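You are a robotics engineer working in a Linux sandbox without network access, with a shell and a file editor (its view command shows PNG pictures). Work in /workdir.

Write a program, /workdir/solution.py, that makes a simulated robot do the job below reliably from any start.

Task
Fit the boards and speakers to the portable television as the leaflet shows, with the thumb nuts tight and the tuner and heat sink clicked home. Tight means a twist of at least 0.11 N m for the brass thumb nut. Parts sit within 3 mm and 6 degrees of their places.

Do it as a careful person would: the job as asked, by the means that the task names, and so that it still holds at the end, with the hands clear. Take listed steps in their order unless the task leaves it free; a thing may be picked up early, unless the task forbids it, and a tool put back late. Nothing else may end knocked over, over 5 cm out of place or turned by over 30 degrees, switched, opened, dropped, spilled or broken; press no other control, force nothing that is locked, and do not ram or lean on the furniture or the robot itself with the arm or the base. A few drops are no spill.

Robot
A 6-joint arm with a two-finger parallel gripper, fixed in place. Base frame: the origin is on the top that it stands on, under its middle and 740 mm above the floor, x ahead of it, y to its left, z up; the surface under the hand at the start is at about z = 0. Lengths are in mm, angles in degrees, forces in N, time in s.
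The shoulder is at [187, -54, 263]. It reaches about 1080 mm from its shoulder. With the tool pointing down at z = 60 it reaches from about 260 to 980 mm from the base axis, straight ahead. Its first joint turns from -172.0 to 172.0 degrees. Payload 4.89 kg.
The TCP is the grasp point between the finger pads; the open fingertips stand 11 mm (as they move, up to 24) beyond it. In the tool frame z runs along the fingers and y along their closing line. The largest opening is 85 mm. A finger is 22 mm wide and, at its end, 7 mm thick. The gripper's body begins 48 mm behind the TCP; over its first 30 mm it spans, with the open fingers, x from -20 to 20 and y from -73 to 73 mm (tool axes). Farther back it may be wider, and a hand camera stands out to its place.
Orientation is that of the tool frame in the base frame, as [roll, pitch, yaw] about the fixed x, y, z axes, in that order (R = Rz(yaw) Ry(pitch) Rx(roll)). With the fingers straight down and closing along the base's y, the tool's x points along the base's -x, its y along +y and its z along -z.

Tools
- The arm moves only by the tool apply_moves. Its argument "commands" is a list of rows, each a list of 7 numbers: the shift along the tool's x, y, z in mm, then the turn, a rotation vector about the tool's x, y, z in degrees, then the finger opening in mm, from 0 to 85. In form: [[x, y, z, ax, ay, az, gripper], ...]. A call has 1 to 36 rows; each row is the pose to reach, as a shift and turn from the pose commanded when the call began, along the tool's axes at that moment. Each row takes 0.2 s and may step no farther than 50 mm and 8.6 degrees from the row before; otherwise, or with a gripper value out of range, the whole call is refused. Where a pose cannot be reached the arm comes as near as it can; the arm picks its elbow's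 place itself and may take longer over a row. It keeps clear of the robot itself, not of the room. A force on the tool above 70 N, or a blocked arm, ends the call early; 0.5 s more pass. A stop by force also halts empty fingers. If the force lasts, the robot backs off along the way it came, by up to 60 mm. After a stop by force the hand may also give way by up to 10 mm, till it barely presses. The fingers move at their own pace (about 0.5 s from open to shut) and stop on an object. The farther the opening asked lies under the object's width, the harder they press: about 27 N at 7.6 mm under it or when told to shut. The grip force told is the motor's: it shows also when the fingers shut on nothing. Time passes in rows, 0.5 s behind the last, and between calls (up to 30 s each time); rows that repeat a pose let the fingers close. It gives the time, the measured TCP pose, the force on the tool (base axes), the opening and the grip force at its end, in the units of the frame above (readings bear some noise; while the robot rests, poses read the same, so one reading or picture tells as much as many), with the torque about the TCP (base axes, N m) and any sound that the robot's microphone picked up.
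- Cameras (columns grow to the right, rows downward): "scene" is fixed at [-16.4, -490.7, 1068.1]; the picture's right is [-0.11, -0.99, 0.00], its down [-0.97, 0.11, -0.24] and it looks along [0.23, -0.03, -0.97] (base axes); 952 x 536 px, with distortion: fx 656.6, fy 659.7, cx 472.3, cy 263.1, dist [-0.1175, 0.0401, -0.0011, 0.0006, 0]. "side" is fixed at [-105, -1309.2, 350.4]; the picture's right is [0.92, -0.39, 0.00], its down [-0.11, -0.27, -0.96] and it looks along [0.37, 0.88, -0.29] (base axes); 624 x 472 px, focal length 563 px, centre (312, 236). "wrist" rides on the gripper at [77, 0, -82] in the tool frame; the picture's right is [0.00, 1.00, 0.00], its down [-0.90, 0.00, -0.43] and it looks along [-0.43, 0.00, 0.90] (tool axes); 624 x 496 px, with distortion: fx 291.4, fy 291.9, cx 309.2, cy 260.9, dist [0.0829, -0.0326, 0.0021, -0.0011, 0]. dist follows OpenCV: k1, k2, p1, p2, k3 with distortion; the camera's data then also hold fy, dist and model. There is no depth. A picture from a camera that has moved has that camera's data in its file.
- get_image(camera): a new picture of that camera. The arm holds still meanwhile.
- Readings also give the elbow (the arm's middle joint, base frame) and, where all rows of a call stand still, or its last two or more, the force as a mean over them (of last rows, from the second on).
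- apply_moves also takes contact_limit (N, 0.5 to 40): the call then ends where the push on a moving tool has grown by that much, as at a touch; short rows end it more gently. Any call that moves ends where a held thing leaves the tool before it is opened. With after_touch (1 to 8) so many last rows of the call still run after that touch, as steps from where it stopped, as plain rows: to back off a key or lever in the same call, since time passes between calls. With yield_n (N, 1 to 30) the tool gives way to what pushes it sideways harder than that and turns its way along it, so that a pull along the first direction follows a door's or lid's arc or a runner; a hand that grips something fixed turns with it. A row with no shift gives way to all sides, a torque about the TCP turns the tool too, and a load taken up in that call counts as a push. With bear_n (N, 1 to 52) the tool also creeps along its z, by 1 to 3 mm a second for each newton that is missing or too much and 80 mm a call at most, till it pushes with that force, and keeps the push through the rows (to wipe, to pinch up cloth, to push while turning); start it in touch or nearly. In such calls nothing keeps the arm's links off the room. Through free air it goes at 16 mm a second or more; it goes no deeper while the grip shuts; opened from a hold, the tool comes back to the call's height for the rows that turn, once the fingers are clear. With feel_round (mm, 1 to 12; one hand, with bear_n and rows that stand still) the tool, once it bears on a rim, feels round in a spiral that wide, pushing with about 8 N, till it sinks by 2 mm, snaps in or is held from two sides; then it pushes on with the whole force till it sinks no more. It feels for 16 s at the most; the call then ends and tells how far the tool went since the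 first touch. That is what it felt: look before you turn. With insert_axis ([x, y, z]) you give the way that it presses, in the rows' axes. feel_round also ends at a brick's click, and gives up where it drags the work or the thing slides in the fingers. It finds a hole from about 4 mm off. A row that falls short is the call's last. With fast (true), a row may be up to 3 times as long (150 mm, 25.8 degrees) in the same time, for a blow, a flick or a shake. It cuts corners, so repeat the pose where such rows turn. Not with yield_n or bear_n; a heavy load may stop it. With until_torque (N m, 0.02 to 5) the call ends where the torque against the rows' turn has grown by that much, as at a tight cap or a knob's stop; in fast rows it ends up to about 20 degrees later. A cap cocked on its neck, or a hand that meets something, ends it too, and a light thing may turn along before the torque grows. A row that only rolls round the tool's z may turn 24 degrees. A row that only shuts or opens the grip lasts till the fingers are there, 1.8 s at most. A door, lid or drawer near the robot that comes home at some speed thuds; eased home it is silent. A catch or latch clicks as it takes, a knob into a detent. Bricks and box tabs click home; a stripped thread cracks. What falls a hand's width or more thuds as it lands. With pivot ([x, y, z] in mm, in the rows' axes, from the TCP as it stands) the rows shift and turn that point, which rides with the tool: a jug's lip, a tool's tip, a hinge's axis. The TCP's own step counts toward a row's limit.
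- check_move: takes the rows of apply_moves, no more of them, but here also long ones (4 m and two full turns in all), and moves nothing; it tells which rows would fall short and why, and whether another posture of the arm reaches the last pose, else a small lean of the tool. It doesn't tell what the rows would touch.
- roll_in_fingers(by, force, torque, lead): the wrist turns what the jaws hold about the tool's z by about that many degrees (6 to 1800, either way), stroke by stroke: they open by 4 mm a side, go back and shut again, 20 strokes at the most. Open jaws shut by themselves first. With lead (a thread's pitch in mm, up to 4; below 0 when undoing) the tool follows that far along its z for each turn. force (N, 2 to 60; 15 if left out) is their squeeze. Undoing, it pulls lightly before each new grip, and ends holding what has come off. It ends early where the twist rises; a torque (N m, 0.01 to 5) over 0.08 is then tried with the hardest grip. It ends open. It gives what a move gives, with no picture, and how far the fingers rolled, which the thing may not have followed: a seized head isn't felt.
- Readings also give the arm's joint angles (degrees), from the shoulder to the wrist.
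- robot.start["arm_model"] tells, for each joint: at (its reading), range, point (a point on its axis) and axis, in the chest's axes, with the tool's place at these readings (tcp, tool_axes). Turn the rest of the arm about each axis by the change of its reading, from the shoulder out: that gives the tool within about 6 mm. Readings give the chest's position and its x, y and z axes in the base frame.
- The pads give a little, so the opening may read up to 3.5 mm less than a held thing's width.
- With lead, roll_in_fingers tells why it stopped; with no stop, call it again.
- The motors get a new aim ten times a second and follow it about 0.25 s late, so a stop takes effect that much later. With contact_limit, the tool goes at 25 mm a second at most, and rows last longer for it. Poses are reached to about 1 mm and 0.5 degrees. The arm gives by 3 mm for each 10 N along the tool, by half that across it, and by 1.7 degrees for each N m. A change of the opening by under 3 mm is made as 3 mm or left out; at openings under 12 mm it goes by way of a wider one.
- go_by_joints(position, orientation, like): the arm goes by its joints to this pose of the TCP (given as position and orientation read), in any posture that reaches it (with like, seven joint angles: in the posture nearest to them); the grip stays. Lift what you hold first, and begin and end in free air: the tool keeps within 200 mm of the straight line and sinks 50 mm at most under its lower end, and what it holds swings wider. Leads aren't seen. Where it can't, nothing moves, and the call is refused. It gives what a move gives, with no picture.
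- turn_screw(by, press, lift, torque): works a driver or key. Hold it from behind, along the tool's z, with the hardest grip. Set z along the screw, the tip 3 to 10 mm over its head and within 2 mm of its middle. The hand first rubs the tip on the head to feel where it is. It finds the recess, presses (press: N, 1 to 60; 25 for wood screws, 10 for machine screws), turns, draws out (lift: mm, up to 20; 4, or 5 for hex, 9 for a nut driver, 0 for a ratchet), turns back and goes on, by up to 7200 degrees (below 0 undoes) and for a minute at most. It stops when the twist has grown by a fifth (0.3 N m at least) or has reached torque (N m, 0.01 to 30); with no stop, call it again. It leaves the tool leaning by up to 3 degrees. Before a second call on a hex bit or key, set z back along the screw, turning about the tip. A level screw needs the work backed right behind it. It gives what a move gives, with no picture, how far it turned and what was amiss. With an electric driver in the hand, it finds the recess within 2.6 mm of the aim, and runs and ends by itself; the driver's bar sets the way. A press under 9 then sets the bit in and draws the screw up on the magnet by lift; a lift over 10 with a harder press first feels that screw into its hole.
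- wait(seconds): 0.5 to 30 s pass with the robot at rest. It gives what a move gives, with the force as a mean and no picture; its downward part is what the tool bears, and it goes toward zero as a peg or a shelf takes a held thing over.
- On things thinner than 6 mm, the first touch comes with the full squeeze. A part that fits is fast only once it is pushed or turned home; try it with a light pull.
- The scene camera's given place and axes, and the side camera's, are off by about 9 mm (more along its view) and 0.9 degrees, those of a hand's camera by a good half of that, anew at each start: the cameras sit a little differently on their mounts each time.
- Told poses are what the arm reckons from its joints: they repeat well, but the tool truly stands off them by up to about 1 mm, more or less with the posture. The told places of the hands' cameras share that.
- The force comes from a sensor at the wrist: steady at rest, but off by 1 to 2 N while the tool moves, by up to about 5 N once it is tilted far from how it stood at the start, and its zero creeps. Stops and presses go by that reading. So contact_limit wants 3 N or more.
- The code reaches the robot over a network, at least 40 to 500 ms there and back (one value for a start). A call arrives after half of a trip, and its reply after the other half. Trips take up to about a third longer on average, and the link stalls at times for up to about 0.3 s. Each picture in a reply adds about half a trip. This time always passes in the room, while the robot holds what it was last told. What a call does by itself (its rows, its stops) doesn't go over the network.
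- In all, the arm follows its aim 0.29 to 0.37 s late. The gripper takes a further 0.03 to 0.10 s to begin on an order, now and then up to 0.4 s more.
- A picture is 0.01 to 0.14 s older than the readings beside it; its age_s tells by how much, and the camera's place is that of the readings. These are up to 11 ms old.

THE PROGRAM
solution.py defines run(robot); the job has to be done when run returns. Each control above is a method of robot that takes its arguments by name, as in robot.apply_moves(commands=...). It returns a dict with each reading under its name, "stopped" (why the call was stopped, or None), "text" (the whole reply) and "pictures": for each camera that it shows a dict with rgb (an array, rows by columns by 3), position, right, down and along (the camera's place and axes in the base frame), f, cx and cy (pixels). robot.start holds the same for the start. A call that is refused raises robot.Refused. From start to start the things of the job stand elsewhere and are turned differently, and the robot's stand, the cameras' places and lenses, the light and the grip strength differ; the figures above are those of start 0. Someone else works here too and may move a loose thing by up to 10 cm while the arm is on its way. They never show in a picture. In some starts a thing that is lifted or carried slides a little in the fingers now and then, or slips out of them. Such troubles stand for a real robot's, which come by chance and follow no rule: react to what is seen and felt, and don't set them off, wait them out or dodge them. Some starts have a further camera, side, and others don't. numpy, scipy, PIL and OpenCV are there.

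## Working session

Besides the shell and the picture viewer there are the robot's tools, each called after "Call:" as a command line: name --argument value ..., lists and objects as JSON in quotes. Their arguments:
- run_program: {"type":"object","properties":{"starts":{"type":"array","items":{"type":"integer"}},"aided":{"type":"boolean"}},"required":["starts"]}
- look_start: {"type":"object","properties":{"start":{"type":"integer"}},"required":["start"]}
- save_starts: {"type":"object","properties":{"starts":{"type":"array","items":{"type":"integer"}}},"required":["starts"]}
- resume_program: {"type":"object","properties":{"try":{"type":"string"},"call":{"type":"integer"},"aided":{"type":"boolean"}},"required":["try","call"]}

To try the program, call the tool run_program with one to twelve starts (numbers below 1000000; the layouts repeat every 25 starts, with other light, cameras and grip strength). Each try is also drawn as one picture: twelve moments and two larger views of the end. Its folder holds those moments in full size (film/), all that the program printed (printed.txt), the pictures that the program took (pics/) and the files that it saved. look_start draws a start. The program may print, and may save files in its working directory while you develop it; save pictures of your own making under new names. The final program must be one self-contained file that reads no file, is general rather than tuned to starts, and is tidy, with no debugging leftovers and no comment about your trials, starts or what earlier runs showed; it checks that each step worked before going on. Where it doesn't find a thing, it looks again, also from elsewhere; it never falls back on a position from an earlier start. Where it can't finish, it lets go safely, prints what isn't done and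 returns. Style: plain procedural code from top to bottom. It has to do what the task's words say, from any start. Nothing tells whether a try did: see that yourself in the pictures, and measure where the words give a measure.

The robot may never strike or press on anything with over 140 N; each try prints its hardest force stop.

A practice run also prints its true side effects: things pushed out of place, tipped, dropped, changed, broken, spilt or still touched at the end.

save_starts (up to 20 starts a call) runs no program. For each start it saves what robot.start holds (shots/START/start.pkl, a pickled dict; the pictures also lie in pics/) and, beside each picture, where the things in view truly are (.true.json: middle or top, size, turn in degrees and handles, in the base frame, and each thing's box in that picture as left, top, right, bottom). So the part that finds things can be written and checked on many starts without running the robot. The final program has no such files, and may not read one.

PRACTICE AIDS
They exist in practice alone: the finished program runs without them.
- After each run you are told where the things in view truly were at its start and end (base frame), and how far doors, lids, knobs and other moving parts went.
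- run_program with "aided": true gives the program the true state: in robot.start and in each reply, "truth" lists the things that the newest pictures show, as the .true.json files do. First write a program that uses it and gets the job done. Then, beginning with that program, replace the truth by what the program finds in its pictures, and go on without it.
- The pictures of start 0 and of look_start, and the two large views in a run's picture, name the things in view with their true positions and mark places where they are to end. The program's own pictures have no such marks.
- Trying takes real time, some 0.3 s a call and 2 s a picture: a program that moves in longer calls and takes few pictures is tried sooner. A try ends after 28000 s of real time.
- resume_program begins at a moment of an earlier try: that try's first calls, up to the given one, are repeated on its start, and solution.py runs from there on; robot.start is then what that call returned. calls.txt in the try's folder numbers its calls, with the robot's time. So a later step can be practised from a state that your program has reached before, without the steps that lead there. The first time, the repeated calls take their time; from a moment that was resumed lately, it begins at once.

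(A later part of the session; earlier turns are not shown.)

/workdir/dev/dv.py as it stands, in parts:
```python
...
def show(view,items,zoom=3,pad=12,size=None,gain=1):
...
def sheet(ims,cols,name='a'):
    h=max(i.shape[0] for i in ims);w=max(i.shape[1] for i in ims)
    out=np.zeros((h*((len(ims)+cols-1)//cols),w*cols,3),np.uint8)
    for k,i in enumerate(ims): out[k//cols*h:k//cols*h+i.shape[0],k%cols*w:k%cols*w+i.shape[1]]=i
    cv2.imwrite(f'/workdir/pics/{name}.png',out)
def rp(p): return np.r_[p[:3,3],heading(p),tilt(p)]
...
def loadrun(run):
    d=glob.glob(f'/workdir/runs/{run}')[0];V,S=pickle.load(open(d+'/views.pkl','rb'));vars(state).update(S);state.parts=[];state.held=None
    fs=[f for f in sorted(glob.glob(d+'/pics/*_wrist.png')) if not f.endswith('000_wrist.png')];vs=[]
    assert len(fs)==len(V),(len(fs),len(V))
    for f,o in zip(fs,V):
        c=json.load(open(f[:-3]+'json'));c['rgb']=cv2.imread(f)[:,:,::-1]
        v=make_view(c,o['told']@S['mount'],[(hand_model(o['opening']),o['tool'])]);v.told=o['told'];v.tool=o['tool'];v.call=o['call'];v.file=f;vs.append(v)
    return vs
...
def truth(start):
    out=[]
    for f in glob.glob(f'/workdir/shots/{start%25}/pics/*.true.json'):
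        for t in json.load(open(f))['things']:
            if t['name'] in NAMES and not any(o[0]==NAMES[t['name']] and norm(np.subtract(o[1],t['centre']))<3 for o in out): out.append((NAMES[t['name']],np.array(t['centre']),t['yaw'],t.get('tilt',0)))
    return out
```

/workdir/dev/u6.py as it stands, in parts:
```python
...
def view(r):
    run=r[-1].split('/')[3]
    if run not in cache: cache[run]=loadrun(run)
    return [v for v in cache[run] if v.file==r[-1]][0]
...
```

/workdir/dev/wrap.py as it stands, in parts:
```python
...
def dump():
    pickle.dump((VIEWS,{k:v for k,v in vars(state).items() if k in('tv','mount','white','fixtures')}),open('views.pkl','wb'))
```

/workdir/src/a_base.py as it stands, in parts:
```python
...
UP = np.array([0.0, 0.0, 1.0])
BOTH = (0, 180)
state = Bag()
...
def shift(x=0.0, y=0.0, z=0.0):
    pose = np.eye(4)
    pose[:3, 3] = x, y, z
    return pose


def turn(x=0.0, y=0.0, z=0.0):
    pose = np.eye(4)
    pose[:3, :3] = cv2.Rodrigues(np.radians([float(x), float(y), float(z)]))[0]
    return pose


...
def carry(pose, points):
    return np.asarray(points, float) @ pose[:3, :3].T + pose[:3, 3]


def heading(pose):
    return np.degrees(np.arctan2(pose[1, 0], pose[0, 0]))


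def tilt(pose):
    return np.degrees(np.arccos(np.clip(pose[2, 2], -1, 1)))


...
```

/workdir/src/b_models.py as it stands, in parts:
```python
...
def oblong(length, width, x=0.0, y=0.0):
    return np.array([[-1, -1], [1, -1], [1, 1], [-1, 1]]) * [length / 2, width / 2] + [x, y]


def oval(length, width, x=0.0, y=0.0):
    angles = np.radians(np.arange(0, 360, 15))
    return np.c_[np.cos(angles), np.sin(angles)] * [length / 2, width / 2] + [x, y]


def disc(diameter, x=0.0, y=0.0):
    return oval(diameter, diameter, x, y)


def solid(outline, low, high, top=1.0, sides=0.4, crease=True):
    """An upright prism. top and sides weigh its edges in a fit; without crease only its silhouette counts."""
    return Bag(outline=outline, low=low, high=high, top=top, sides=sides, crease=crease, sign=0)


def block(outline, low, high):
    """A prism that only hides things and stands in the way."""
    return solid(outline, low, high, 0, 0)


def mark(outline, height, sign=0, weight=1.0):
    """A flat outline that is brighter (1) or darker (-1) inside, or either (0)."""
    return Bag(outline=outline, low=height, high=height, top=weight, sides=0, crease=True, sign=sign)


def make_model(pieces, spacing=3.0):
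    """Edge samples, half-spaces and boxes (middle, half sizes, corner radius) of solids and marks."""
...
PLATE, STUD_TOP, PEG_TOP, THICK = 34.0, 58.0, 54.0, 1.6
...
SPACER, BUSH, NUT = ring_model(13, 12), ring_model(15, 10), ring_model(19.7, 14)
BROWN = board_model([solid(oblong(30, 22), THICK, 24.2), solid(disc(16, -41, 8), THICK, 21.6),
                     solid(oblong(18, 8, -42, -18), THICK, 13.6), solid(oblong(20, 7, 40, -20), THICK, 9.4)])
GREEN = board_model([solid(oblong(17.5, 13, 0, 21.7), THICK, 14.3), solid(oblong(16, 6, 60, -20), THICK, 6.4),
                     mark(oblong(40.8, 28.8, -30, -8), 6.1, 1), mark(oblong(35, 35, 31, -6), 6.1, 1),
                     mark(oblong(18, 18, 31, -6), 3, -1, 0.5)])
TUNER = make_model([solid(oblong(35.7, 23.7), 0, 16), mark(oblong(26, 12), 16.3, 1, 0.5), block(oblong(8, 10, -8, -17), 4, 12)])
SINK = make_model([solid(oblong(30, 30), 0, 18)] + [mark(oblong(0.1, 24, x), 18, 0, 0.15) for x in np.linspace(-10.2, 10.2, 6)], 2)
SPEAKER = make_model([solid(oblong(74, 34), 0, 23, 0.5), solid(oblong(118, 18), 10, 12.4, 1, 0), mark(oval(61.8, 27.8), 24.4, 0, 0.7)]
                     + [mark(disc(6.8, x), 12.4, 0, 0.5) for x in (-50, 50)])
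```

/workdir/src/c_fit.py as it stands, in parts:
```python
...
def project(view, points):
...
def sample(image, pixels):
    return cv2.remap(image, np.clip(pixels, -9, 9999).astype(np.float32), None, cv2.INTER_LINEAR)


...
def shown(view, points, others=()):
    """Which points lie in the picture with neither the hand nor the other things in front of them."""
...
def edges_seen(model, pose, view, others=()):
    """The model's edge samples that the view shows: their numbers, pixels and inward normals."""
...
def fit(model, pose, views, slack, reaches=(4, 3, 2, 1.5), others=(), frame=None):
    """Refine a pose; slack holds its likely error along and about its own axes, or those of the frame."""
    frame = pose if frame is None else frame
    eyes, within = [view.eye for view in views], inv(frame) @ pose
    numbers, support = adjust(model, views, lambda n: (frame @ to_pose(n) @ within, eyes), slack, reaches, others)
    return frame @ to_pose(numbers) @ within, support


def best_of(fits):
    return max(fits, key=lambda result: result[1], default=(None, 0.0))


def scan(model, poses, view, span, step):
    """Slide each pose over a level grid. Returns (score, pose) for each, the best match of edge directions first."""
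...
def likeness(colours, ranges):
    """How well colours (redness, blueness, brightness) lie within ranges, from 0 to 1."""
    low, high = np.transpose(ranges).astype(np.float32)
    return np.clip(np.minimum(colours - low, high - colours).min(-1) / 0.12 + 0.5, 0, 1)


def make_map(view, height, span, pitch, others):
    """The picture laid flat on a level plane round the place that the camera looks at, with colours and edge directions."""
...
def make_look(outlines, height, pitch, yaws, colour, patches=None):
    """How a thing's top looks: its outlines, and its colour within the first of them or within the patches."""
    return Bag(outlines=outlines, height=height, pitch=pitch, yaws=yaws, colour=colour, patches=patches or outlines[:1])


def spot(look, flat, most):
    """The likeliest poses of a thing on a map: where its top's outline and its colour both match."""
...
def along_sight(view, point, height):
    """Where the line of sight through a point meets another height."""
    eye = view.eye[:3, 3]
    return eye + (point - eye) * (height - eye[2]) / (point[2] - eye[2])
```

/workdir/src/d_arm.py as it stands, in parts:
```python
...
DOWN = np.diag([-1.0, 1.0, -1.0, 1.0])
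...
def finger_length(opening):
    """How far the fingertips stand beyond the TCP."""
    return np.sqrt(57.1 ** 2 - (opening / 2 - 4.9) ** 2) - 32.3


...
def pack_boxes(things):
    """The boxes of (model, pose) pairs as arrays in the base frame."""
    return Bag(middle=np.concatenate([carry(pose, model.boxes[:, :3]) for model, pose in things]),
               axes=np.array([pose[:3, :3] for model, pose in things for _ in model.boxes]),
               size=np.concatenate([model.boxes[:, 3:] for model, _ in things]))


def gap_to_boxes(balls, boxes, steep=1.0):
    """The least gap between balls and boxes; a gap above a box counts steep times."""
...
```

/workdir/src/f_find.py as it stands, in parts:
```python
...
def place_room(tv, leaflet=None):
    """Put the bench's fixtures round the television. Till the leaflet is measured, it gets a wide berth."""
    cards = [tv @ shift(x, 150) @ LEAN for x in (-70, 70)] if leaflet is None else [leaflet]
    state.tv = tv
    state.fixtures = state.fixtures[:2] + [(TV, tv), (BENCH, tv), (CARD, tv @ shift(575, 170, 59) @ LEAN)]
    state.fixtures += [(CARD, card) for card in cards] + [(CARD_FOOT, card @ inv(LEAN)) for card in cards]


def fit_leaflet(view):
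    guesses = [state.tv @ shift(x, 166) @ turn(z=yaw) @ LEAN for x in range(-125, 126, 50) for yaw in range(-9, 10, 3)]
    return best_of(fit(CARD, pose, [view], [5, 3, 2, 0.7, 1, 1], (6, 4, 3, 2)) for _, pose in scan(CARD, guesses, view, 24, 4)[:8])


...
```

View /workdir/pics/a.png

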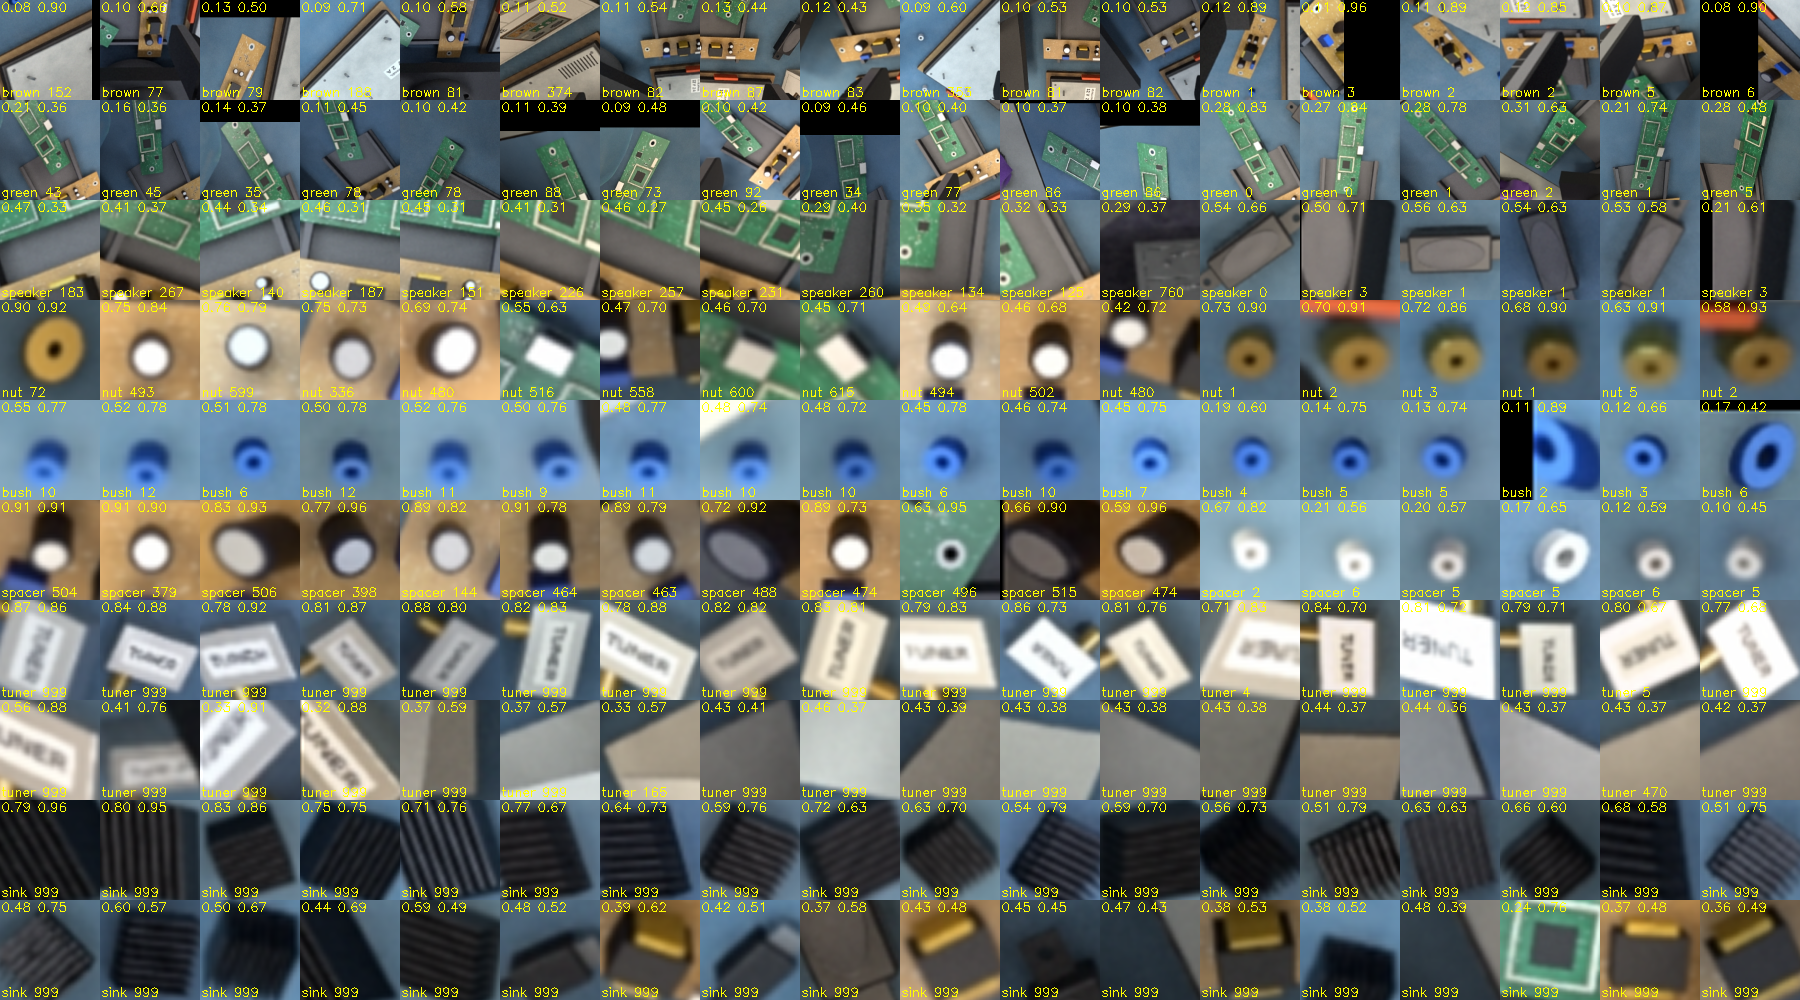

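```bash
cd /workdir && git init -q 2>/dev/null; cp -r src /tmp/src_old; mv src/g_handle.py /tmp/g_handle_old.py; cat > src/g_kinds.py <<'E'
# ---------------------------------------------------------------- the kinds of parts

def pinches(width, floor, x=0.0, y=0.0, yaws=(0,), cost=0.0, leans=(0, 12, -12, 24, -24, 36, -36, 48, -48)):
    """Grips from above across a thing's y (turned by yaw), with the fingertips' lowest corner at the floor."""
    grips = []
    for yaw, lean, (play, tight) in product(yaws, leans, ((14, 0), (7, 6))):
        corner = np.sign(lean)
        tips = shift(x, y, floor + 5 * abs(np.sin(np.radians(lean)))) @ turn(z=yaw) @ turn(y=-lean) @ DOWN
        grips.append(Bag(pose=tips @ shift(6 * corner, 0, -finger_length(width)), width=width, opening=width + play,
                         cost=cost + tight + 0.5 * abs(lean) + 4 * abs(corner)))
    return grips


def make_kind(name, count, model, look, grips, turns, entry, clear, flips=(0,)):
    """turns: in how many ways it fits its place. entry: how far it slides on. clear: the least support of a sighting."""
    board = model.boxes[0, 5] < 1
    return Bag(name=name, count=count, model=model, look=look, grips=sorted(grips, key=lambda grip: grip.cost),
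               spins=[turn(z=angle) for angle in np.arange(turns) * 360 / turns], entry=entry, clear=clear, flips=flips,
               rests=(2, 16) if board else (0,), radius=norm(model.points[:, :2], axis=1).max(),
               slack=np.array([4, 4, 8 * board, 10 * board, 5 * board, 5 * (turns < 3)]))


def board_pinches(places):
    return [grip for x in places for grip in pinches(56, -4, x, 0, BOTH, abs(x) / 5)]


ANY, GREY = (-3, 3), (-0.13, 0.16)
BROWN_TINT, GREEN_TINT = [(0.07, 0.45), (-0.6, -0.15), ANY], [(-0.9, -0.18), (-0.5, 0), ANY]
KINDS = Bag(
    brown=make_kind("brown supply board", 1, BROWN, make_look([oblong(200, 56)], THICK, 3, range(0, 180, 3), BROWN_TINT),
                    board_pinches((0, 25, -25, 50, -50)), 1, 12, 0.72, BOTH),
    green=make_kind("green signal board", 1, GREEN, make_look([oblong(200, 56)], THICK, 3, range(0, 180, 3), GREEN_TINT),
                    board_pinches((23, -23, 50, -50)), 1, 12, 0.6, BOTH),
    speaker=make_kind("slim speaker", 2, SPEAKER, make_look([oval(62, 28), oblong(74, 34)], 24, 2, range(0, 180, 9), [GREY, GREY, (-2, 0.25)]),
                      pinches(34, 8), 2, PEG_TOP - PLATE - 10, 0.52),
    tuner=make_kind("tuner", 1, TUNER, make_look([oblong(35.7, 23.7)], 16, 2, range(0, 180, 12), [GREY, GREY, (0, 3)]),
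                    pinches(36, 7, yaws=(90, 270)), 1, 5, 0.62, BOTH),
    sink=make_kind("heat sink", 1, SINK, make_look([oblong(30, 30)], 18, 2, range(0, 90, 10), [(-0.25, 0.25), (-0.25, 0.25), (-3, -0.35)]),
                   pinches(30, 8, yaws=(90,)) + pinches(30, 8, cost=5), 2, 5, 0.55, (0, 90)),
    nut=make_kind("brass thumb nut", 4, NUT, make_look([disc(19.7)], 14, 1, [0], [(-0.12, 0.45), (-0.9, 0.1), (-0.6, 3)]),
                  pinches(20, 6), 24, STUD_TOP - PLATE - 12 - THICK, 0.78),
    bush=make_kind("blue bush", 4, BUSH, make_look([disc(15)], 10, 1, [0], [(-0.8, -0.28), (0.33, 0.9), ANY]),
                   pinches(15, 2), 24, PEG_TOP - PLATE, 0.68),
    spacer=make_kind("white spacer", 4, SPACER, make_look([disc(13)], 12, 1, [0], [GREY, GREY, (0, 3)]),
                     pinches(13, 2), 24, STUD_TOP - PLATE, 0.72))


E
cat > src/h_see.py <<'E'
# ---------------------------------------------------------------- finding the parts

def tints(view, points):
    """Redness and blueness at points, with 0 for brightness."""
    log = sample(view.log, project(view, points)[None])[0]
    return np.c_[log[:, [0, 2]] - log[:, [1]] - state.white, np.zeros(len(log))]


def socket_side(pose, view):
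    """How brassy the picture is where a tuner in this pose has its aerial socket."""
    points = carry(pose, [(-8, y, z) for y in (-15, -18, -21) for z in (9, 11)])
    points = points[shown(view, points, [(TUNER_CASE, pose)])]
    return np.mean(tints(view, points) @ [1, -1, 0]) if len(points) else 0.25


def settle(kind, view, found, others):
    """Fit a kind's model to what was spotted. Returns its pose and the support."""
    top, fits = kind.look.height, []
    for rest in kind.rests:
        place = shift(*along_sight(view, found.point, rest + top) - top * UP) @ turn(z=found.yaw)
        ranked = scan(kind.model, [place @ turn(z=flip) for flip in kind.flips], view, 10.5, 1.5)
        if kind is KINDS.tuner:
            ranked.sort(key=lambda result: -socket_side(result[1], view))
        reaches = (6, 4, 3, 2, 1.5) if kind.slack[2] else (3, 2, 1.5)
        fits += [fit(kind.model, pose, [view], kind.slack, reaches, others) for _, pose in ranked[:len(kind.rests)]]
    return best_of(fits)


def in_plain_view(kind, pose, view, others):
    """Whether a part in this pose would show nearly whole, and from steeply enough above."""
    sight = view.eye[:3, 3] - pose[:3, 3]
    return norm(sight[:2]) < 1.1 * sight[2] and shown(view, carry(pose, kind.model.points[::3]), others).mean() > 0.7


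def on_a_board(kind, pose, view):
    """Whether a small thing is ringed by a board's colour, as the board's own components are."""
    ring = carry(pose, np.c_[disc(2 * kind.radius + 14), np.full(24, kind.look.height)])
    colours = tints(view, ring)
    return np.mean(np.maximum(likeness(colours, BROWN_TINT), likeness(colours, GREEN_TINT)) * shown(view, ring, state.fixtures)) > 0.35


def overlap(a, b):
    middle = np.array([[*carry(a.pose, a.kind.model.boxes[0, :3]), 5]])
    return gap_to_boxes(middle, pack_boxes([(b.kind.model, b.pose)]), 0.3) < 0


def sightings(view):
    """The loose parts that a view shows, the large kinds first."""
    height = view.eye[2, 3]
    flat = make_map(view, 13, 0.9 * height + 20, max(height / 290, 0.8), state.fixtures)
    parts = []
    for kind in vars(KINDS).values():
        for found in spot(kind.look, flat, 2 * kind.count):
            guess = Bag(kind=kind, pose=shift(*found.point[:2]))
            if any(overlap(guess, other) for other in parts) or kind.radius < 30 and on_a_board(kind, guess.pose, view):
                continue
            others = state.fixtures + [(other.kind.model, other.pose) for other in parts]
            pose, support = settle(kind, view, found, others[1:])
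            part = Bag(kind=kind, pose=pose, support=support, score=found.score)
            if support > kind.clear and in_plain_view(kind, pose, view, others[1:]) and not any(overlap(part, other) for other in parts):
                parts.append(part)
    return parts


def take_stock(view):
    """Bring the list of loose parts up to date with a view."""
    seen = sightings(view)
    others = state.fixtures[1:] + [(part.kind.model, part.pose) for part in seen]
    state.parts = seen + [old for old in state.parts if not in_plain_view(old.kind, old.pose, view, others)
                          and not any(overlap(old, new) or overlap(new, old) for new in seen)]


E
python3 - <<'E'
s=open('/workdir/src/b_models.py').read()
s=s.replace("TUNER = make_model([solid(oblong(35.7, 23.7), 0, 16), mark","TUNER_CASE = make_model([block(oblong(35.7, 23.7), 0, 16)])\nTUNER = make_model([solid(oblong(35.7, 23.7), 0, 16), mark")
open('/workdir/src/b_models.py','w').write(s)
E
cat > dev/u5.py <<'E'
exec(open('/workdir/dev/dv.py').read())
import time
rows=[];KN={k.name:n for n,k in vars(KINDS).items()}
for run in sorted(glob.glob('/workdir/runs/01[456]*')):
    n=int(run[-3:])
    if n in(111,121): continue
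    vs=loadrun(run.split('/')[-1]);T=truth(n);t0=time.time()
    if '016' in run:
        p,s=fit_leaflet(vs[5]);place_room(state.tv,p)
    for v in vs[-5:]:
        old=list(state.parts);take_stock(v)
        for q in state.parts:
            if any(q is o for o in old): continue
            k=KN[q.kind.name];p=q.pose
            d=[(norm(t[1][:2]-p[:2,3]),t) for t in T if t[0]==k];e,t=min(d,key=lambda a:a[0],default=(999,None))
            rows.append((k,n,v.call,q.score,q.support,e,carry(inv(state.tv),p[:3,3]),heading(p),tilt(p),t,norm(p[:3,3]-v.eye[:3,3]),p,v.file))
    print(n,round(time.time()-t0),{n:sum(p.kind is k for p in state.parts)-k.count for n,k in vars(KINDS).items() if sum(p.kind is k for p in state.parts)!=k.count})
pickle.dump(rows,open('/tmp/rows.pkl','wb'))
for k in KN.values():
    good=np.array([(r[3],r[4],r[5]) for r in rows if r[0]==k and r[5]<6]).reshape(-1,3);bad=np.array([(r[3],r[4]) for r in rows if r[0]==k and r[5]>=6])
    print(k,len(good),len(bad),*[np.percentile(good[:,j],[0,5,50,100]) for j in range(3) if len(good)])
E
python3 dev/u5.py
```

```text
104 14 {}
110 13 {'green': -1}
112 14 {'speaker': -1}
114 13 {}
119 14 {'speaker': -1}
102 16 {}
103 19 {}
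109 18 {'speaker': -1}
118 14 {}
122 16 {'speaker': -1}
136 15 {'speaker': -1, 'sink': -1}
146 17 {}
brown 23 0 [0.13 0.25 0.43 0.52] [0.87 0.88 0.92 0.94] [0.2  0.21 0.89 4.26]
green 23 0 [0.22 0.28 0.35 0.42] [0.6  0.78 0.87 0.94] [0.23 0.36 0.98 2.36]
speaker 28 0 [0.42 0.52 0.6  0.65] [0.53 0.53 0.74 0.91] [0.21 0.38 1.22 3.89]
tuner 2 19 [0.46 0.47 0.51 0.57] [0.67 0.68 0.75 0.83] [4.42 4.44 4.56 4.69]
sink 0 20
nut 77 1 [0.29 0.75 0.87 0.93] [0.86 0.88 0.91 0.98] [0.17 0.3  1.27 3.47]
bush 92 7 [0.39 0.45 0.59 0.79] [0.74 0.84 0.89 0.95] [0.04 0.37 0.99 3.77]
spacer 92 2 [0.7  0.76 0.81 0.88] [0.78 0.88 0.92 0.98] [0.03 0.25 1.01 3.95]
```

```bash
cd /workdir && cat > dev/u7.py <<'E'
exec(open('/workdir/dev/dv.py').read())
ims=[]
for run,k in (('015_start110','green'),('015_start112','speaker'),('015_start119','speaker'),('016_start109','speaker'),('016_start122','speaker'),('016_start136','speaker')):
    vs=loadrun(run);T=truth(int(run[-3:]));kind=getattr(KINDS,k)
    if '016' in run:
        p,s=fit_leaflet(vs[5]);place_room(state.tv,p)
    for v in vs[-5:]:
        h=v.eye[2,3];flat=make_map(v,13,.9*h+20,h/290,state.fixtures)
        for f in spot(kind.look,flat,4):
            e,t=min([(norm(t[1][:2]-f.point[:2]),t) for t in T if t[0]==k],key=lambda a:a[0])
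            if e<25:
                p,s=settle(kind,v,f,state.fixtures[1:]);pv=in_plain_view(kind,p,v,state.fixtures[1:])
                if s<kind.clear+.03 or not pv:
                    print(run,v.call,round(f.score,2),rp(p),t[1:],round(s,2),pv);ims.append(show(v,[(kind.model,p)],size=230,gain=1.5))
sheet(ims,8)
E
python3 dev/u7.py
```

```text
015_start112 19 0.26 [ 404.44 -428.34    0.     -3.41    0.  ] (array([ 405., -432.,   12.]), 176.0, 0) 0.75 False
015_start112 25 0.54 [ 404.92 -434.34    0.     -1.07    0.  ] (array([ 405., -432.,   12.]), 176.0, 0) 0.5 True
015_start119 22 0.26 [ 746.7  -309.37    0.    134.57    0.  ] (array([ 762., -292.,   12.]), -49.0, 0) 0.23 True
015_start119 25 0.54 [ 763.4  -290.08    0.    133.52    0.  ] (array([ 762., -292.,   12.]), -49.0, 0) 0.48 True
016_start109 25 0.27 [ 425.99 -713.81    0.    106.22    0.  ] (array([ 423., -717.,   12.]), -86.0, 0) 0.37 False
016_start109 28 0.52 [ 419.64 -715.46    0.     97.3     0.  ] (array([ 423., -717.,   12.]), -86.0, 0) 0.44 True
016_start122 31 0.56 [330.33 327.47   0.   161.65   0.  ] (array([332., 331.,  12.]), 158.0, 0) 0.52 True
016_start136 25 0.32 [ 284.38 -462.85    0.     82.24    0.  ] (array([ 286., -464.,   12.]), 87.0, 0) 0.5 True
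016_start136 28 0.57 [ 284.72 -464.03    0.     88.83    0.  ] (array([ 286., -464.,   12.]), 87.0, 0) 0.48 True
```

View /workdir/pics/a.png

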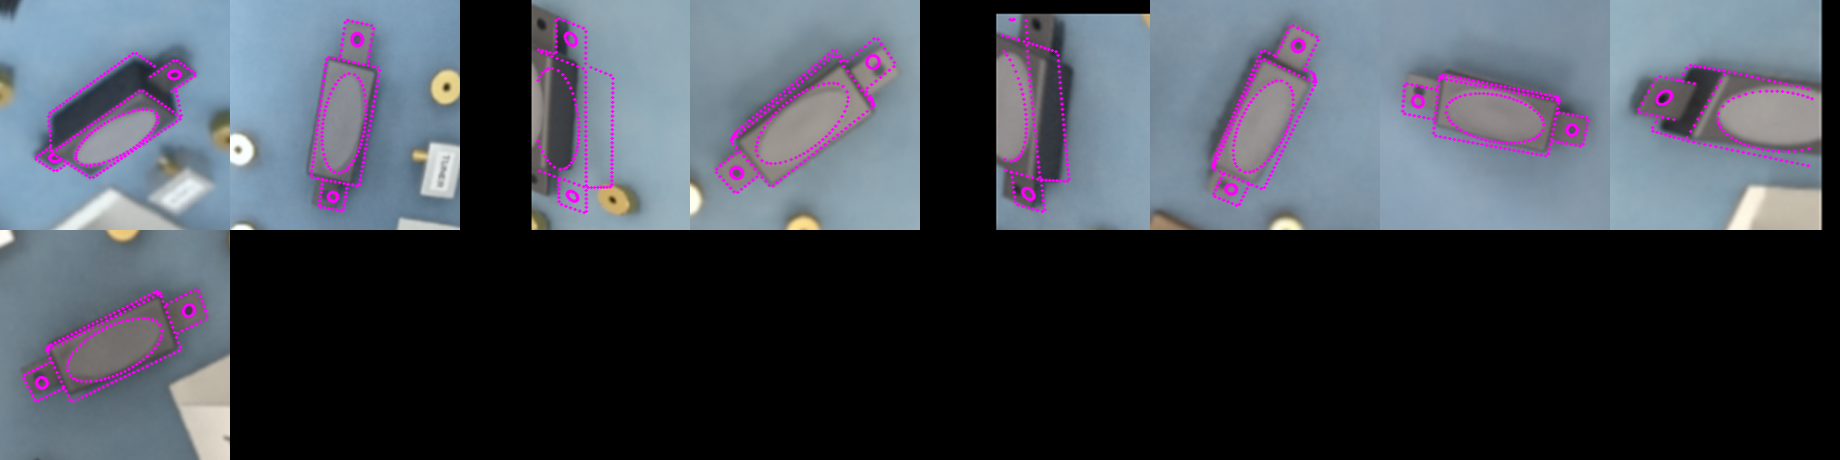

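```bash
cd /workdir && python3 - <<'E'
s=open('src/h_see.py').read()
a=s.index('def settle');b=s.index('def on_a_board')
s=s[:a]+'''def settle(kind, view, found, others):
    """Fit a kind's model to what was spotted. Returns its pose and the support."""
    top, fits = kind.look.height, []
    nudges = (-3, 0, 3) if len(kind.look.yaws) > 1 else (0,)
    for rest in kind.rests:
        place = shift(*along_sight(view, found.point, rest + top) - top * UP)
        ranked = [scan(kind.model, [place @ turn(z=found.yaw + flip + nudge) for nudge in nudges], view, 10.5, 1.5)[0] for flip in kind.flips]
        ranked.sort(key=lambda result: -socket_side(result[1], view) if kind is KINDS.tuner else -result[0])
        reaches = (6, 4, 3, 2, 1.5) if kind.slack[2] else (3, 2, 1.5)
        fits += [fit(kind.model, pose, [view], kind.slack, reaches, others) for _, pose in ranked[:len(kind.rests)]]
    return best_of(fits)


def in_view(part, view, others, share, slant):
    """Whether at least this share of a part would show, at a slant from straight above of no more than this."""
    sight = view.eye[:3, 3] - part.pose[:3, 3]
    return norm(sight[:2]) < slant * sight[2] and shown(view, carry(part.pose, part.kind.model.points[::3]), others).mean() >= share


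'''+s[b:]
s=s.replace("in_plain_view(kind, pose, view, others[1:])","in_view(part, view, others[1:], 0.7, 1.1)").replace("in_plain_view(old.kind, old.pose, view, others)","in_view(old, view, others, 0.95, 0.65)")
s=s.replace("if support > kind.clear and","if support * min(found.score / 0.35 if kind.slack[2] == 0 else 1, 1) > kind.clear and")
open('src/h_see.py','w').write(s)
s=open('src/g_kinds.py').read()
s=s.replace("- 10, 0.52)","- 10, 0.45)").replace("2, 5, 0.55,","2, 5, 0.5,")
open('src/g_kinds.py','w').write(s)
E
python3 dev/u5.py; cat > dev/u6.py <<'E'
exec(open('/workdir/dev/dv.py').read())
rows=pickle.load(open('/tmp/rows.pkl','rb'));cache={}
def view(r):
    run=r[-1].split('/')[3]
    if run not in cache: cache[run]=loadrun(run)
    return [v for v in cache[run] if v.file==r[-1]][0]
def tile(r):
    v=view(r);k=getattr(KINDS,r[0]);im=show(v,[(k.model,r[-2])],size=130,gain=2 if r[0]=='sink' else 1,pad=8)
    if r[0]=='tuner':
        pts=edges_seen(k.model,r[-2],v)[1];lo=pts.min(0)-8;hi=pts.max(0)+8;z=130/max(hi-lo);q=(project(v,carry(r[-2],[-8,-19,10]))-(lo+hi)/2)*z+65;cv2.circle(im,tuple(q.astype(int)),7,(0,0,255))
    cv2.putText(im,f'{r[3]:.2f} {r[4]:.2f}',(1,11),0,.42,(0,255,255));cv2.putText(im,f'{r[1]} {r[7]:.0f} e{min(r[5],99):.0f}',(1,126),0,.42,(0,255,255));return im
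sheet([tile(r) for k in ('sink','tuner','bush','spacer','speaker') for r in rows if r[0]==k and (r[5]>=6 or k=='tuner')],13)
E
python3 dev/u6.py
```

```text
104 16 {}
110 16 {}
112 14 {}
114 14 {}
119 18 {}
102 17 {}
103 16 {}
109 18 {}
118 14 {}
122 16 {}
136 18 {}
146 17 {'sink': 1}
brown 23 0 [0.13 0.25 0.43 0.52] [0.87 0.88 0.92 0.94] [0.2  0.21 0.89 4.26]
green 23 0 [0.22 0.28 0.35 0.42] [0.6  0.78 0.87 0.94] [0.23 0.37 0.98 2.36]
speaker 35 0 [0.32 0.49 0.59 0.65] [0.58 0.63 0.73 0.91] [0.21 0.32 1.1  3.86]
tuner 2 18 [0.46 0.47 0.51 0.57] [0.67 0.68 0.75 0.83] [4.4  4.41 4.55 4.69]
sink 0 22
nut 77 1 [0.29 0.75 0.87 0.93] [0.86 0.88 0.91 0.98] [0.17 0.3  1.27 3.47]
bush 92 7 [0.39 0.45 0.59 0.79] [0.74 0.84 0.89 0.95] [0.04 0.37 0.99 3.77]
spacer 92 2 [0.7  0.76 0.81 0.88] [0.78 0.88 0.92 0.98] [0.03 0.25 1.01 3.95]
```

View /workdir/pics/a.png

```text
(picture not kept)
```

```bash
cd /workdir && grep -n -i "sink" runs/012_start0/printed.txt | head; ls runs/012_start0/pics | grep wrist.png | tr '\n' ' '; python3 - <<'E'
import cv2,glob,numpy as np
fs=sorted(glob.glob('/workdir/runs/012_start0/pics/*wrist.png'))
ims=[]
for f in fs[-18:-10]:
    im=cv2.imread(f);im=(255*(im/255.)**.55).astype(np.uint8)[60:360,160:460];im=cv2.resize(im,None,fx=1.5,fy=1.5,interpolation=cv2.INTER_CUBIC);cv2.putText(im,f[-13:],(3,15),0,.5,(0,255,255));ims.append(im)
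cv2.imwrite('/workdir/pics/a.png',np.vstack([np.hstack(ims[:4]),np.hstack(ims[4:8])]))
E
```

```text
31:[176 388] look heat sink [ 374.69 -650.5    -0.02   80.88    0.  ] 0.69
164_wrist.png 165_wrist.png 168_wrist.png 171_wrist.png 174_wrist.png 177_wrist.png 180_wrist.png 182_wrist.png 186_wrist.png 190_wrist.png 195_wrist.png 210_wrist.png 213_wrist.png 216_wrist.png 221_wrist.png 236_wrist.png 239_wrist.png 242_wrist.png 248_wrist.png 253_wrist.png 256_wrist.png 259_wrist.png 264_wrist.png 270_wrist.png 273_wrist.png 276_wrist.png 281_wrist.png 286_wrist.png 
```

View /workdir/pics/a.png

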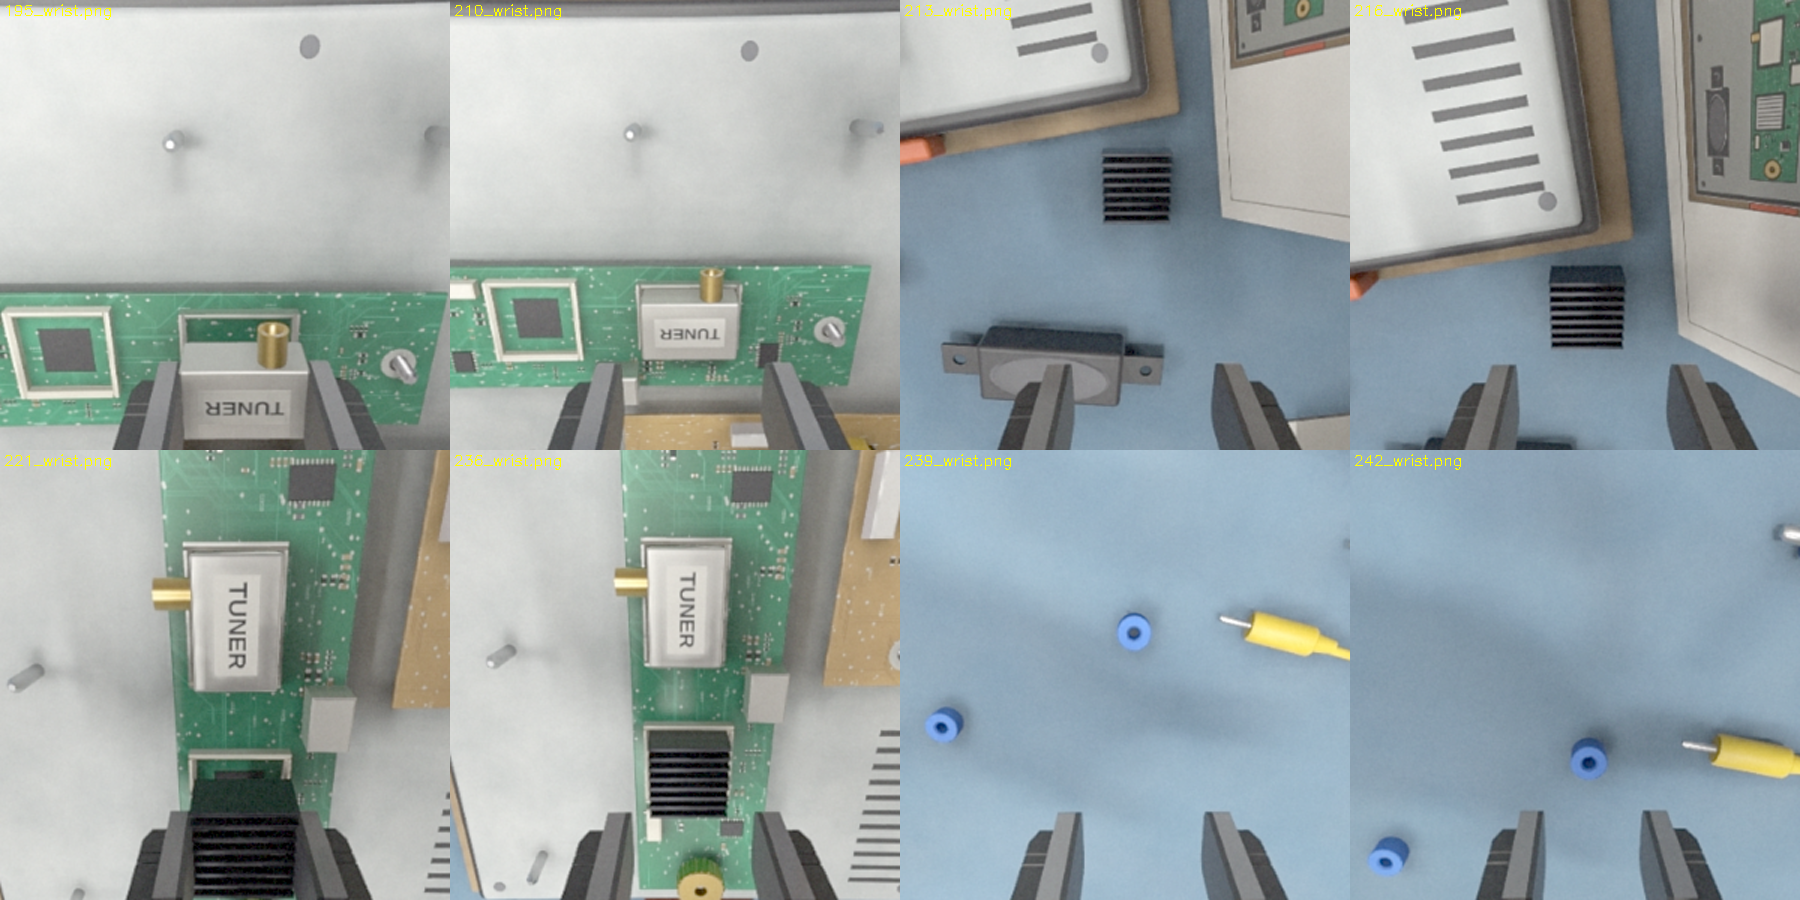

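```bash
cd /workdir && grep -h -o '"name": "black heat sink"[^}]*' -r shots runs --include=*.true.json | head -2; grep -h -o '"name": "silver tuner"[^}]*' -r shots runs --include=*.true.json | head -1
python3 - <<'E'
s=open('src/b_models.py').read()
a=s.index('SINK =');b=s.index('SPEAKER =')
s=s[:a]+'''SINK = make_model([solid(oblong(30, 30), 0, 3.5, 0.5, 2)] + [solid(oblong(1.4, 30, x), 3.5, 18, 0.7, 0.5, False) for x in (-14.3, 14.3)]
                  + [block(oblong(1.4, 30, x), 3.5, 17.8) for x in FINS] + [mark(oblong(0.1, 26, x), 18, 0, 0.15) for x in FINS], 2)
'''+s[b:]
s=s.replace("SINK = make","FINS = np.linspace(-10.2, 10.2, 6)\nSINK = make")
open('src/b_models.py','w').write(s)
s=open('src/h_see.py').read()
a=s.index('def settle');b=s.index('def in_view')
s=s[:a]+'''def settle(kind, view, found, others):
    """Fit a kind's model to a spotted outline, which may be its top or its foot. Returns its pose and the support."""
    fits = []
    nudges = (-3, 0, 3) if len(kind.look.yaws) > 1 else (0,)
    for rest, level in [(2, THICK), (16, THICK)] if kind.board else [(0, kind.look.height), (0, 3)]:
        place = shift(*along_sight(view, found.point, rest + level) - level * UP)
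        ranked = [scan(kind.model, [place @ turn(z=found.yaw + flip + nudge) for nudge in nudges], view, 6 + 4.5 * kind.board, 1.5)[0]
                  for flip in kind.flips]
        ranked.sort(key=lambda result: -socket_side(result[1], view) if kind is KINDS.tuner else -result[0])
        reaches = (6, 4, 3, 2, 1.5) if kind.board else (3, 2, 1.5)
        fits += [fit(kind.model, pose, [view], kind.slack, reaches, others) for _, pose in ranked[:1 + kind.board]]
    return best_of(fits)


'''+s[b:]
s=s.replace("if kind.slack[2] == 0 else 1, 1)","+ kind.board, 1)").replace("in_view(part, view, others[1:], 0.7, 1.1)","in_view(part, view, others[1:], 0.7, 1.0)")
s=s.replace('''    ring = carry(pose, np.c_[disc(2 * kind.radius + 14), np.full(24, kind.look.height)])
    colours = tints(view, ring)
    return np.mean(np.maximum(likeness(colours, BROWN_TINT), likeness(colours, GREEN_TINT)) * shown(view, ring, state.fixtures)) > 0.35
''','''    ring = carry(pose, np.c_[np.r_[disc(2 * kind.radius + 14), disc(2 * kind.radius + 34)], np.full(48, 13)])
    ring = ring[shown(view, ring, state.fixtures[1:])]
    colours = tints(view, ring) if len(ring) else np.zeros((1, 3))
    return np.mean(np.maximum(likeness(colours, BROWN_TINT), likeness(colours, GREEN_TINT))) > 0.35
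''')
open('src/h_see.py','w').write(s)
s=open('src/g_kinds.py').read()
s=s.replace("rests=(2, 16) if board else (0,),","board=int(board),")
open('src/g_kinds.py','w').write(s)
E
python3 dev/u5.py; python3 dev/u6.py
```

```text
"name": "silver tuner", "centre": [380.0, -422.0, 8.0], "size": [36.0, 34.0, 16.0], "yaw": 86.0, "tilt": 0, "foot_top_z": [0.0, 16.0]
104 21 {}
110 20 {}
112 19 {}
114 19 {}
119 20 {}
102 21 {}
103 20 {}
109 21 {}
118 20 {}
122 23 {}
136 21 {}
146 22 {}
brown 22 0 [0.25 0.27 0.44 0.52] [0.87 0.89 0.92 0.94] [0.2  0.21 0.88 3.28]
green 23 0 [0.22 0.28 0.35 0.42] [0.6  0.78 0.87 0.94] [0.23 0.37 0.98 2.36]
speaker 35 0 [0.32 0.49 0.59 0.65] [0.58 0.63 0.73 0.91] [0.21 0.33 1.1  3.86]
tuner 2 18 [0.46 0.47 0.51 0.57] [0.67 0.68 0.75 0.83] [4.42 4.43 4.56 4.69]
sink 0 21
nut 75 1 [0.29 0.76 0.87 0.93] [0.86 0.89 0.92 0.99] [0.17 0.33 1.22 3.47]
bush 91 0 [0.39 0.45 0.59 0.79] [0.75 0.85 0.9  0.95] [0.08 0.36 0.99 3.8 ]
spacer 84 0 [0.7  0.76 0.81 0.88] [0.78 0.88 0.92 0.98] [0.03 0.27 1.   3.95]
```

View /workdir/pics/a.png

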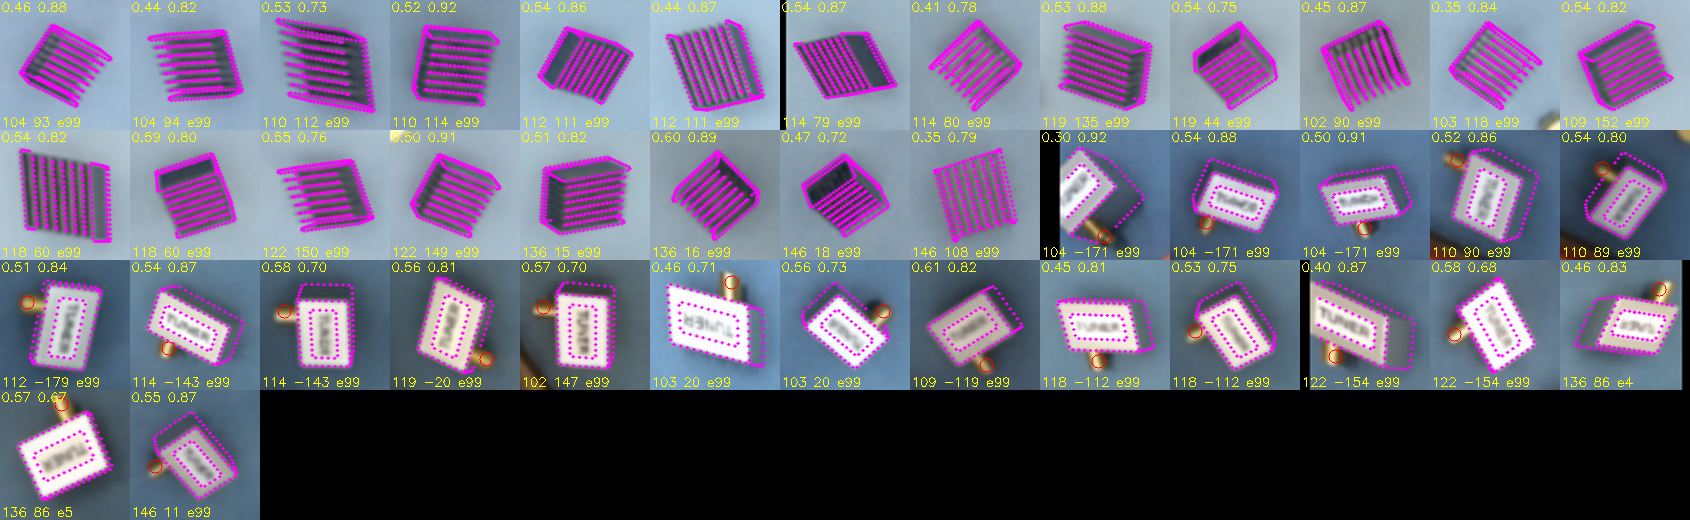

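```bash
cd /workdir && grep -n "heard" runs/012_start0/printed.txt | head -3 | cut -c1-300; sed -n 2,8p runs/012_start0/printed.txt | cut -c1-420
python3 - <<'E'
s=open('src/b_models.py').read()
a=s.index('FINS =');b=s.index('SPEAKER =')
s=s[:a]+'''FINS = [mark(oblong(0.1, 26, x), 18, 0, 0.15) for x in np.linspace(-10.2, 10.2, 6)]
SINK_TOP = make_model(FINS, 2)
SINK = make_model([solid(oblong(30, 30), 0, 3.5, 0.5, 2), block(oblong(22, 30), 3.5, 17.8)] + FINS
                  + [solid(oblong(1.4, 30, x), 3.5, 18, 0.7, 0.5, False) for x in (-14.3, 14.3)], 2)
'''+s[b:]
open('src/b_models.py','w').write(s)
s=open('src/h_see.py').read()
a=s.index('def socket_side');b=s.index('def settle')
s=s[:a]+'''def right_way_round(kind, view, score, pose):
    """How likely a part is turned this way: the tuner tells by its brass socket, the heat sink by its fins."""
    if kind is KINDS.tuner:
        points = carry(pose, [(-8, y, z) for y in (-15, -18, -21) for z in (9, 11)])
        points = points[shown(view, points, [(TUNER_CASE, pose)])]
        return np.mean(tints(view, points) @ [1, -1, 0]) if len(points) else 0.25
    return scan(SINK_TOP, [pose], view, 0, 1)[0][0] if kind is KINDS.sink else score


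'''+s[b:]
s=s.replace("-socket_side(result[1], view) if kind is KINDS.tuner else -result[0])","-right_way_round(kind, view, *result))")
open('src/h_see.py','w').write(s)
E
cat > dev/u8.py <<'E'
exec(open('/workdir/dev/dv.py').read())
rows=[r for r in pickle.load(open('/tmp/rows.pkl','rb')) if r[0]=='sink'];cache={}
def view(r):
    run=r[-1].split('/')[3]
    if run not in cache: cache[run]=loadrun(run)
    return [v for v in cache[run] if v.file==r[-1]][0]
print([(r[1],*[round(float(scan(SINK_TOP,[r[-2]@turn(z=a)],view(r),0,1)[0][0]),2) for a in (0,90)]) for r in rows])
for H in (17,18,19,20,21):
  for inner in (0,1):
    F=[mark(oblong(0.1,26,x),H,0,.15) for x in np.linspace(-10.2,10.2,6)]
    M=make_model([solid(oblong(30,30),0,3.5,.5,2)]+([block(oblong(22,30),3.5,H-.2)] if inner else [block(oblong(1.4,30,x),3.5,H-.2) for x in np.linspace(-10.2,10.2,6)])+F+[solid(oblong(1.4,30,x),3.5,H,.7,.5,False) for x in (-14.3,14.3)],2)
    print(H,inner,np.mean([fit(M,r[-2],[view(r)],[4,4,0,0,0,5],(3,2,1.5))[1] for r in rows]).round(3),end='; ')
E
python3 dev/u8.py
```

```text
27:[168 379] push [ 0.2  -0.73  0.15] [-0.7, 4.8, 19.2] |heard: snap
43:[193 405] push [-0.13 -0.46  0.33] [-1.6, 5.1, 18.1] |heard: snap
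[136 233] [ 265.4 -577.9   81.3] None |fingers rolled: 360.0|strokes: 3 [-0.01, 0.0, 0.01]
[137 233] nut z 50.63 0.86
[138 261] [ 265.3 -578.1   80.9] None |fingers rolled: 360.0|strokes: 3 [-0.01, 0.02, 0.02]
[139 261] nut z 50.27 0.87
[140 288] [ 265.5 -578.3   81.1] None |fingers rolled: 360.0|strokes: 3 [-0.01, -0.05, 0.01]
[141 288] nut z 49.12 0.86
[142 315] [ 265.6 -578.2   80.1] None |fingers rolled: 360.0|strokes: 3 [0.03, -0.03, 0.0]
[(104, 0.42, -0.37), (104, 0.52, -0.38), (110, 0.47, -0.32), (110, 0.41, -0.37), (112, 0.47, -0.45), (112, 0.71, -0.69), (114, 0.63, -0.52), (114, 0.24, -0.26), (119, 0.48, -0.41), (119, -0.02, 0.02), (102, 0.5, -0.48), (103, 0.42, -0.41), (109, 0.29, -0.28), (118, 0.71, -0.58), (118, 0.22, -0.23), (122, 0.43, -0.29), (122, 0.39, -0.32), (136, 0.28, -0.17), (136, 0.08, -0.07), (146, 0.07, 0.01), (146, 0.47, -0.42)]
17 0 0.826; 17 1 0.828; 18 0 0.827; 18 1 0.827; 19 0 0.815; 19 1 0.815; 20 0 0.788; 20 1 0.788; 21 0 0.772; 21 1 0.773; 
```

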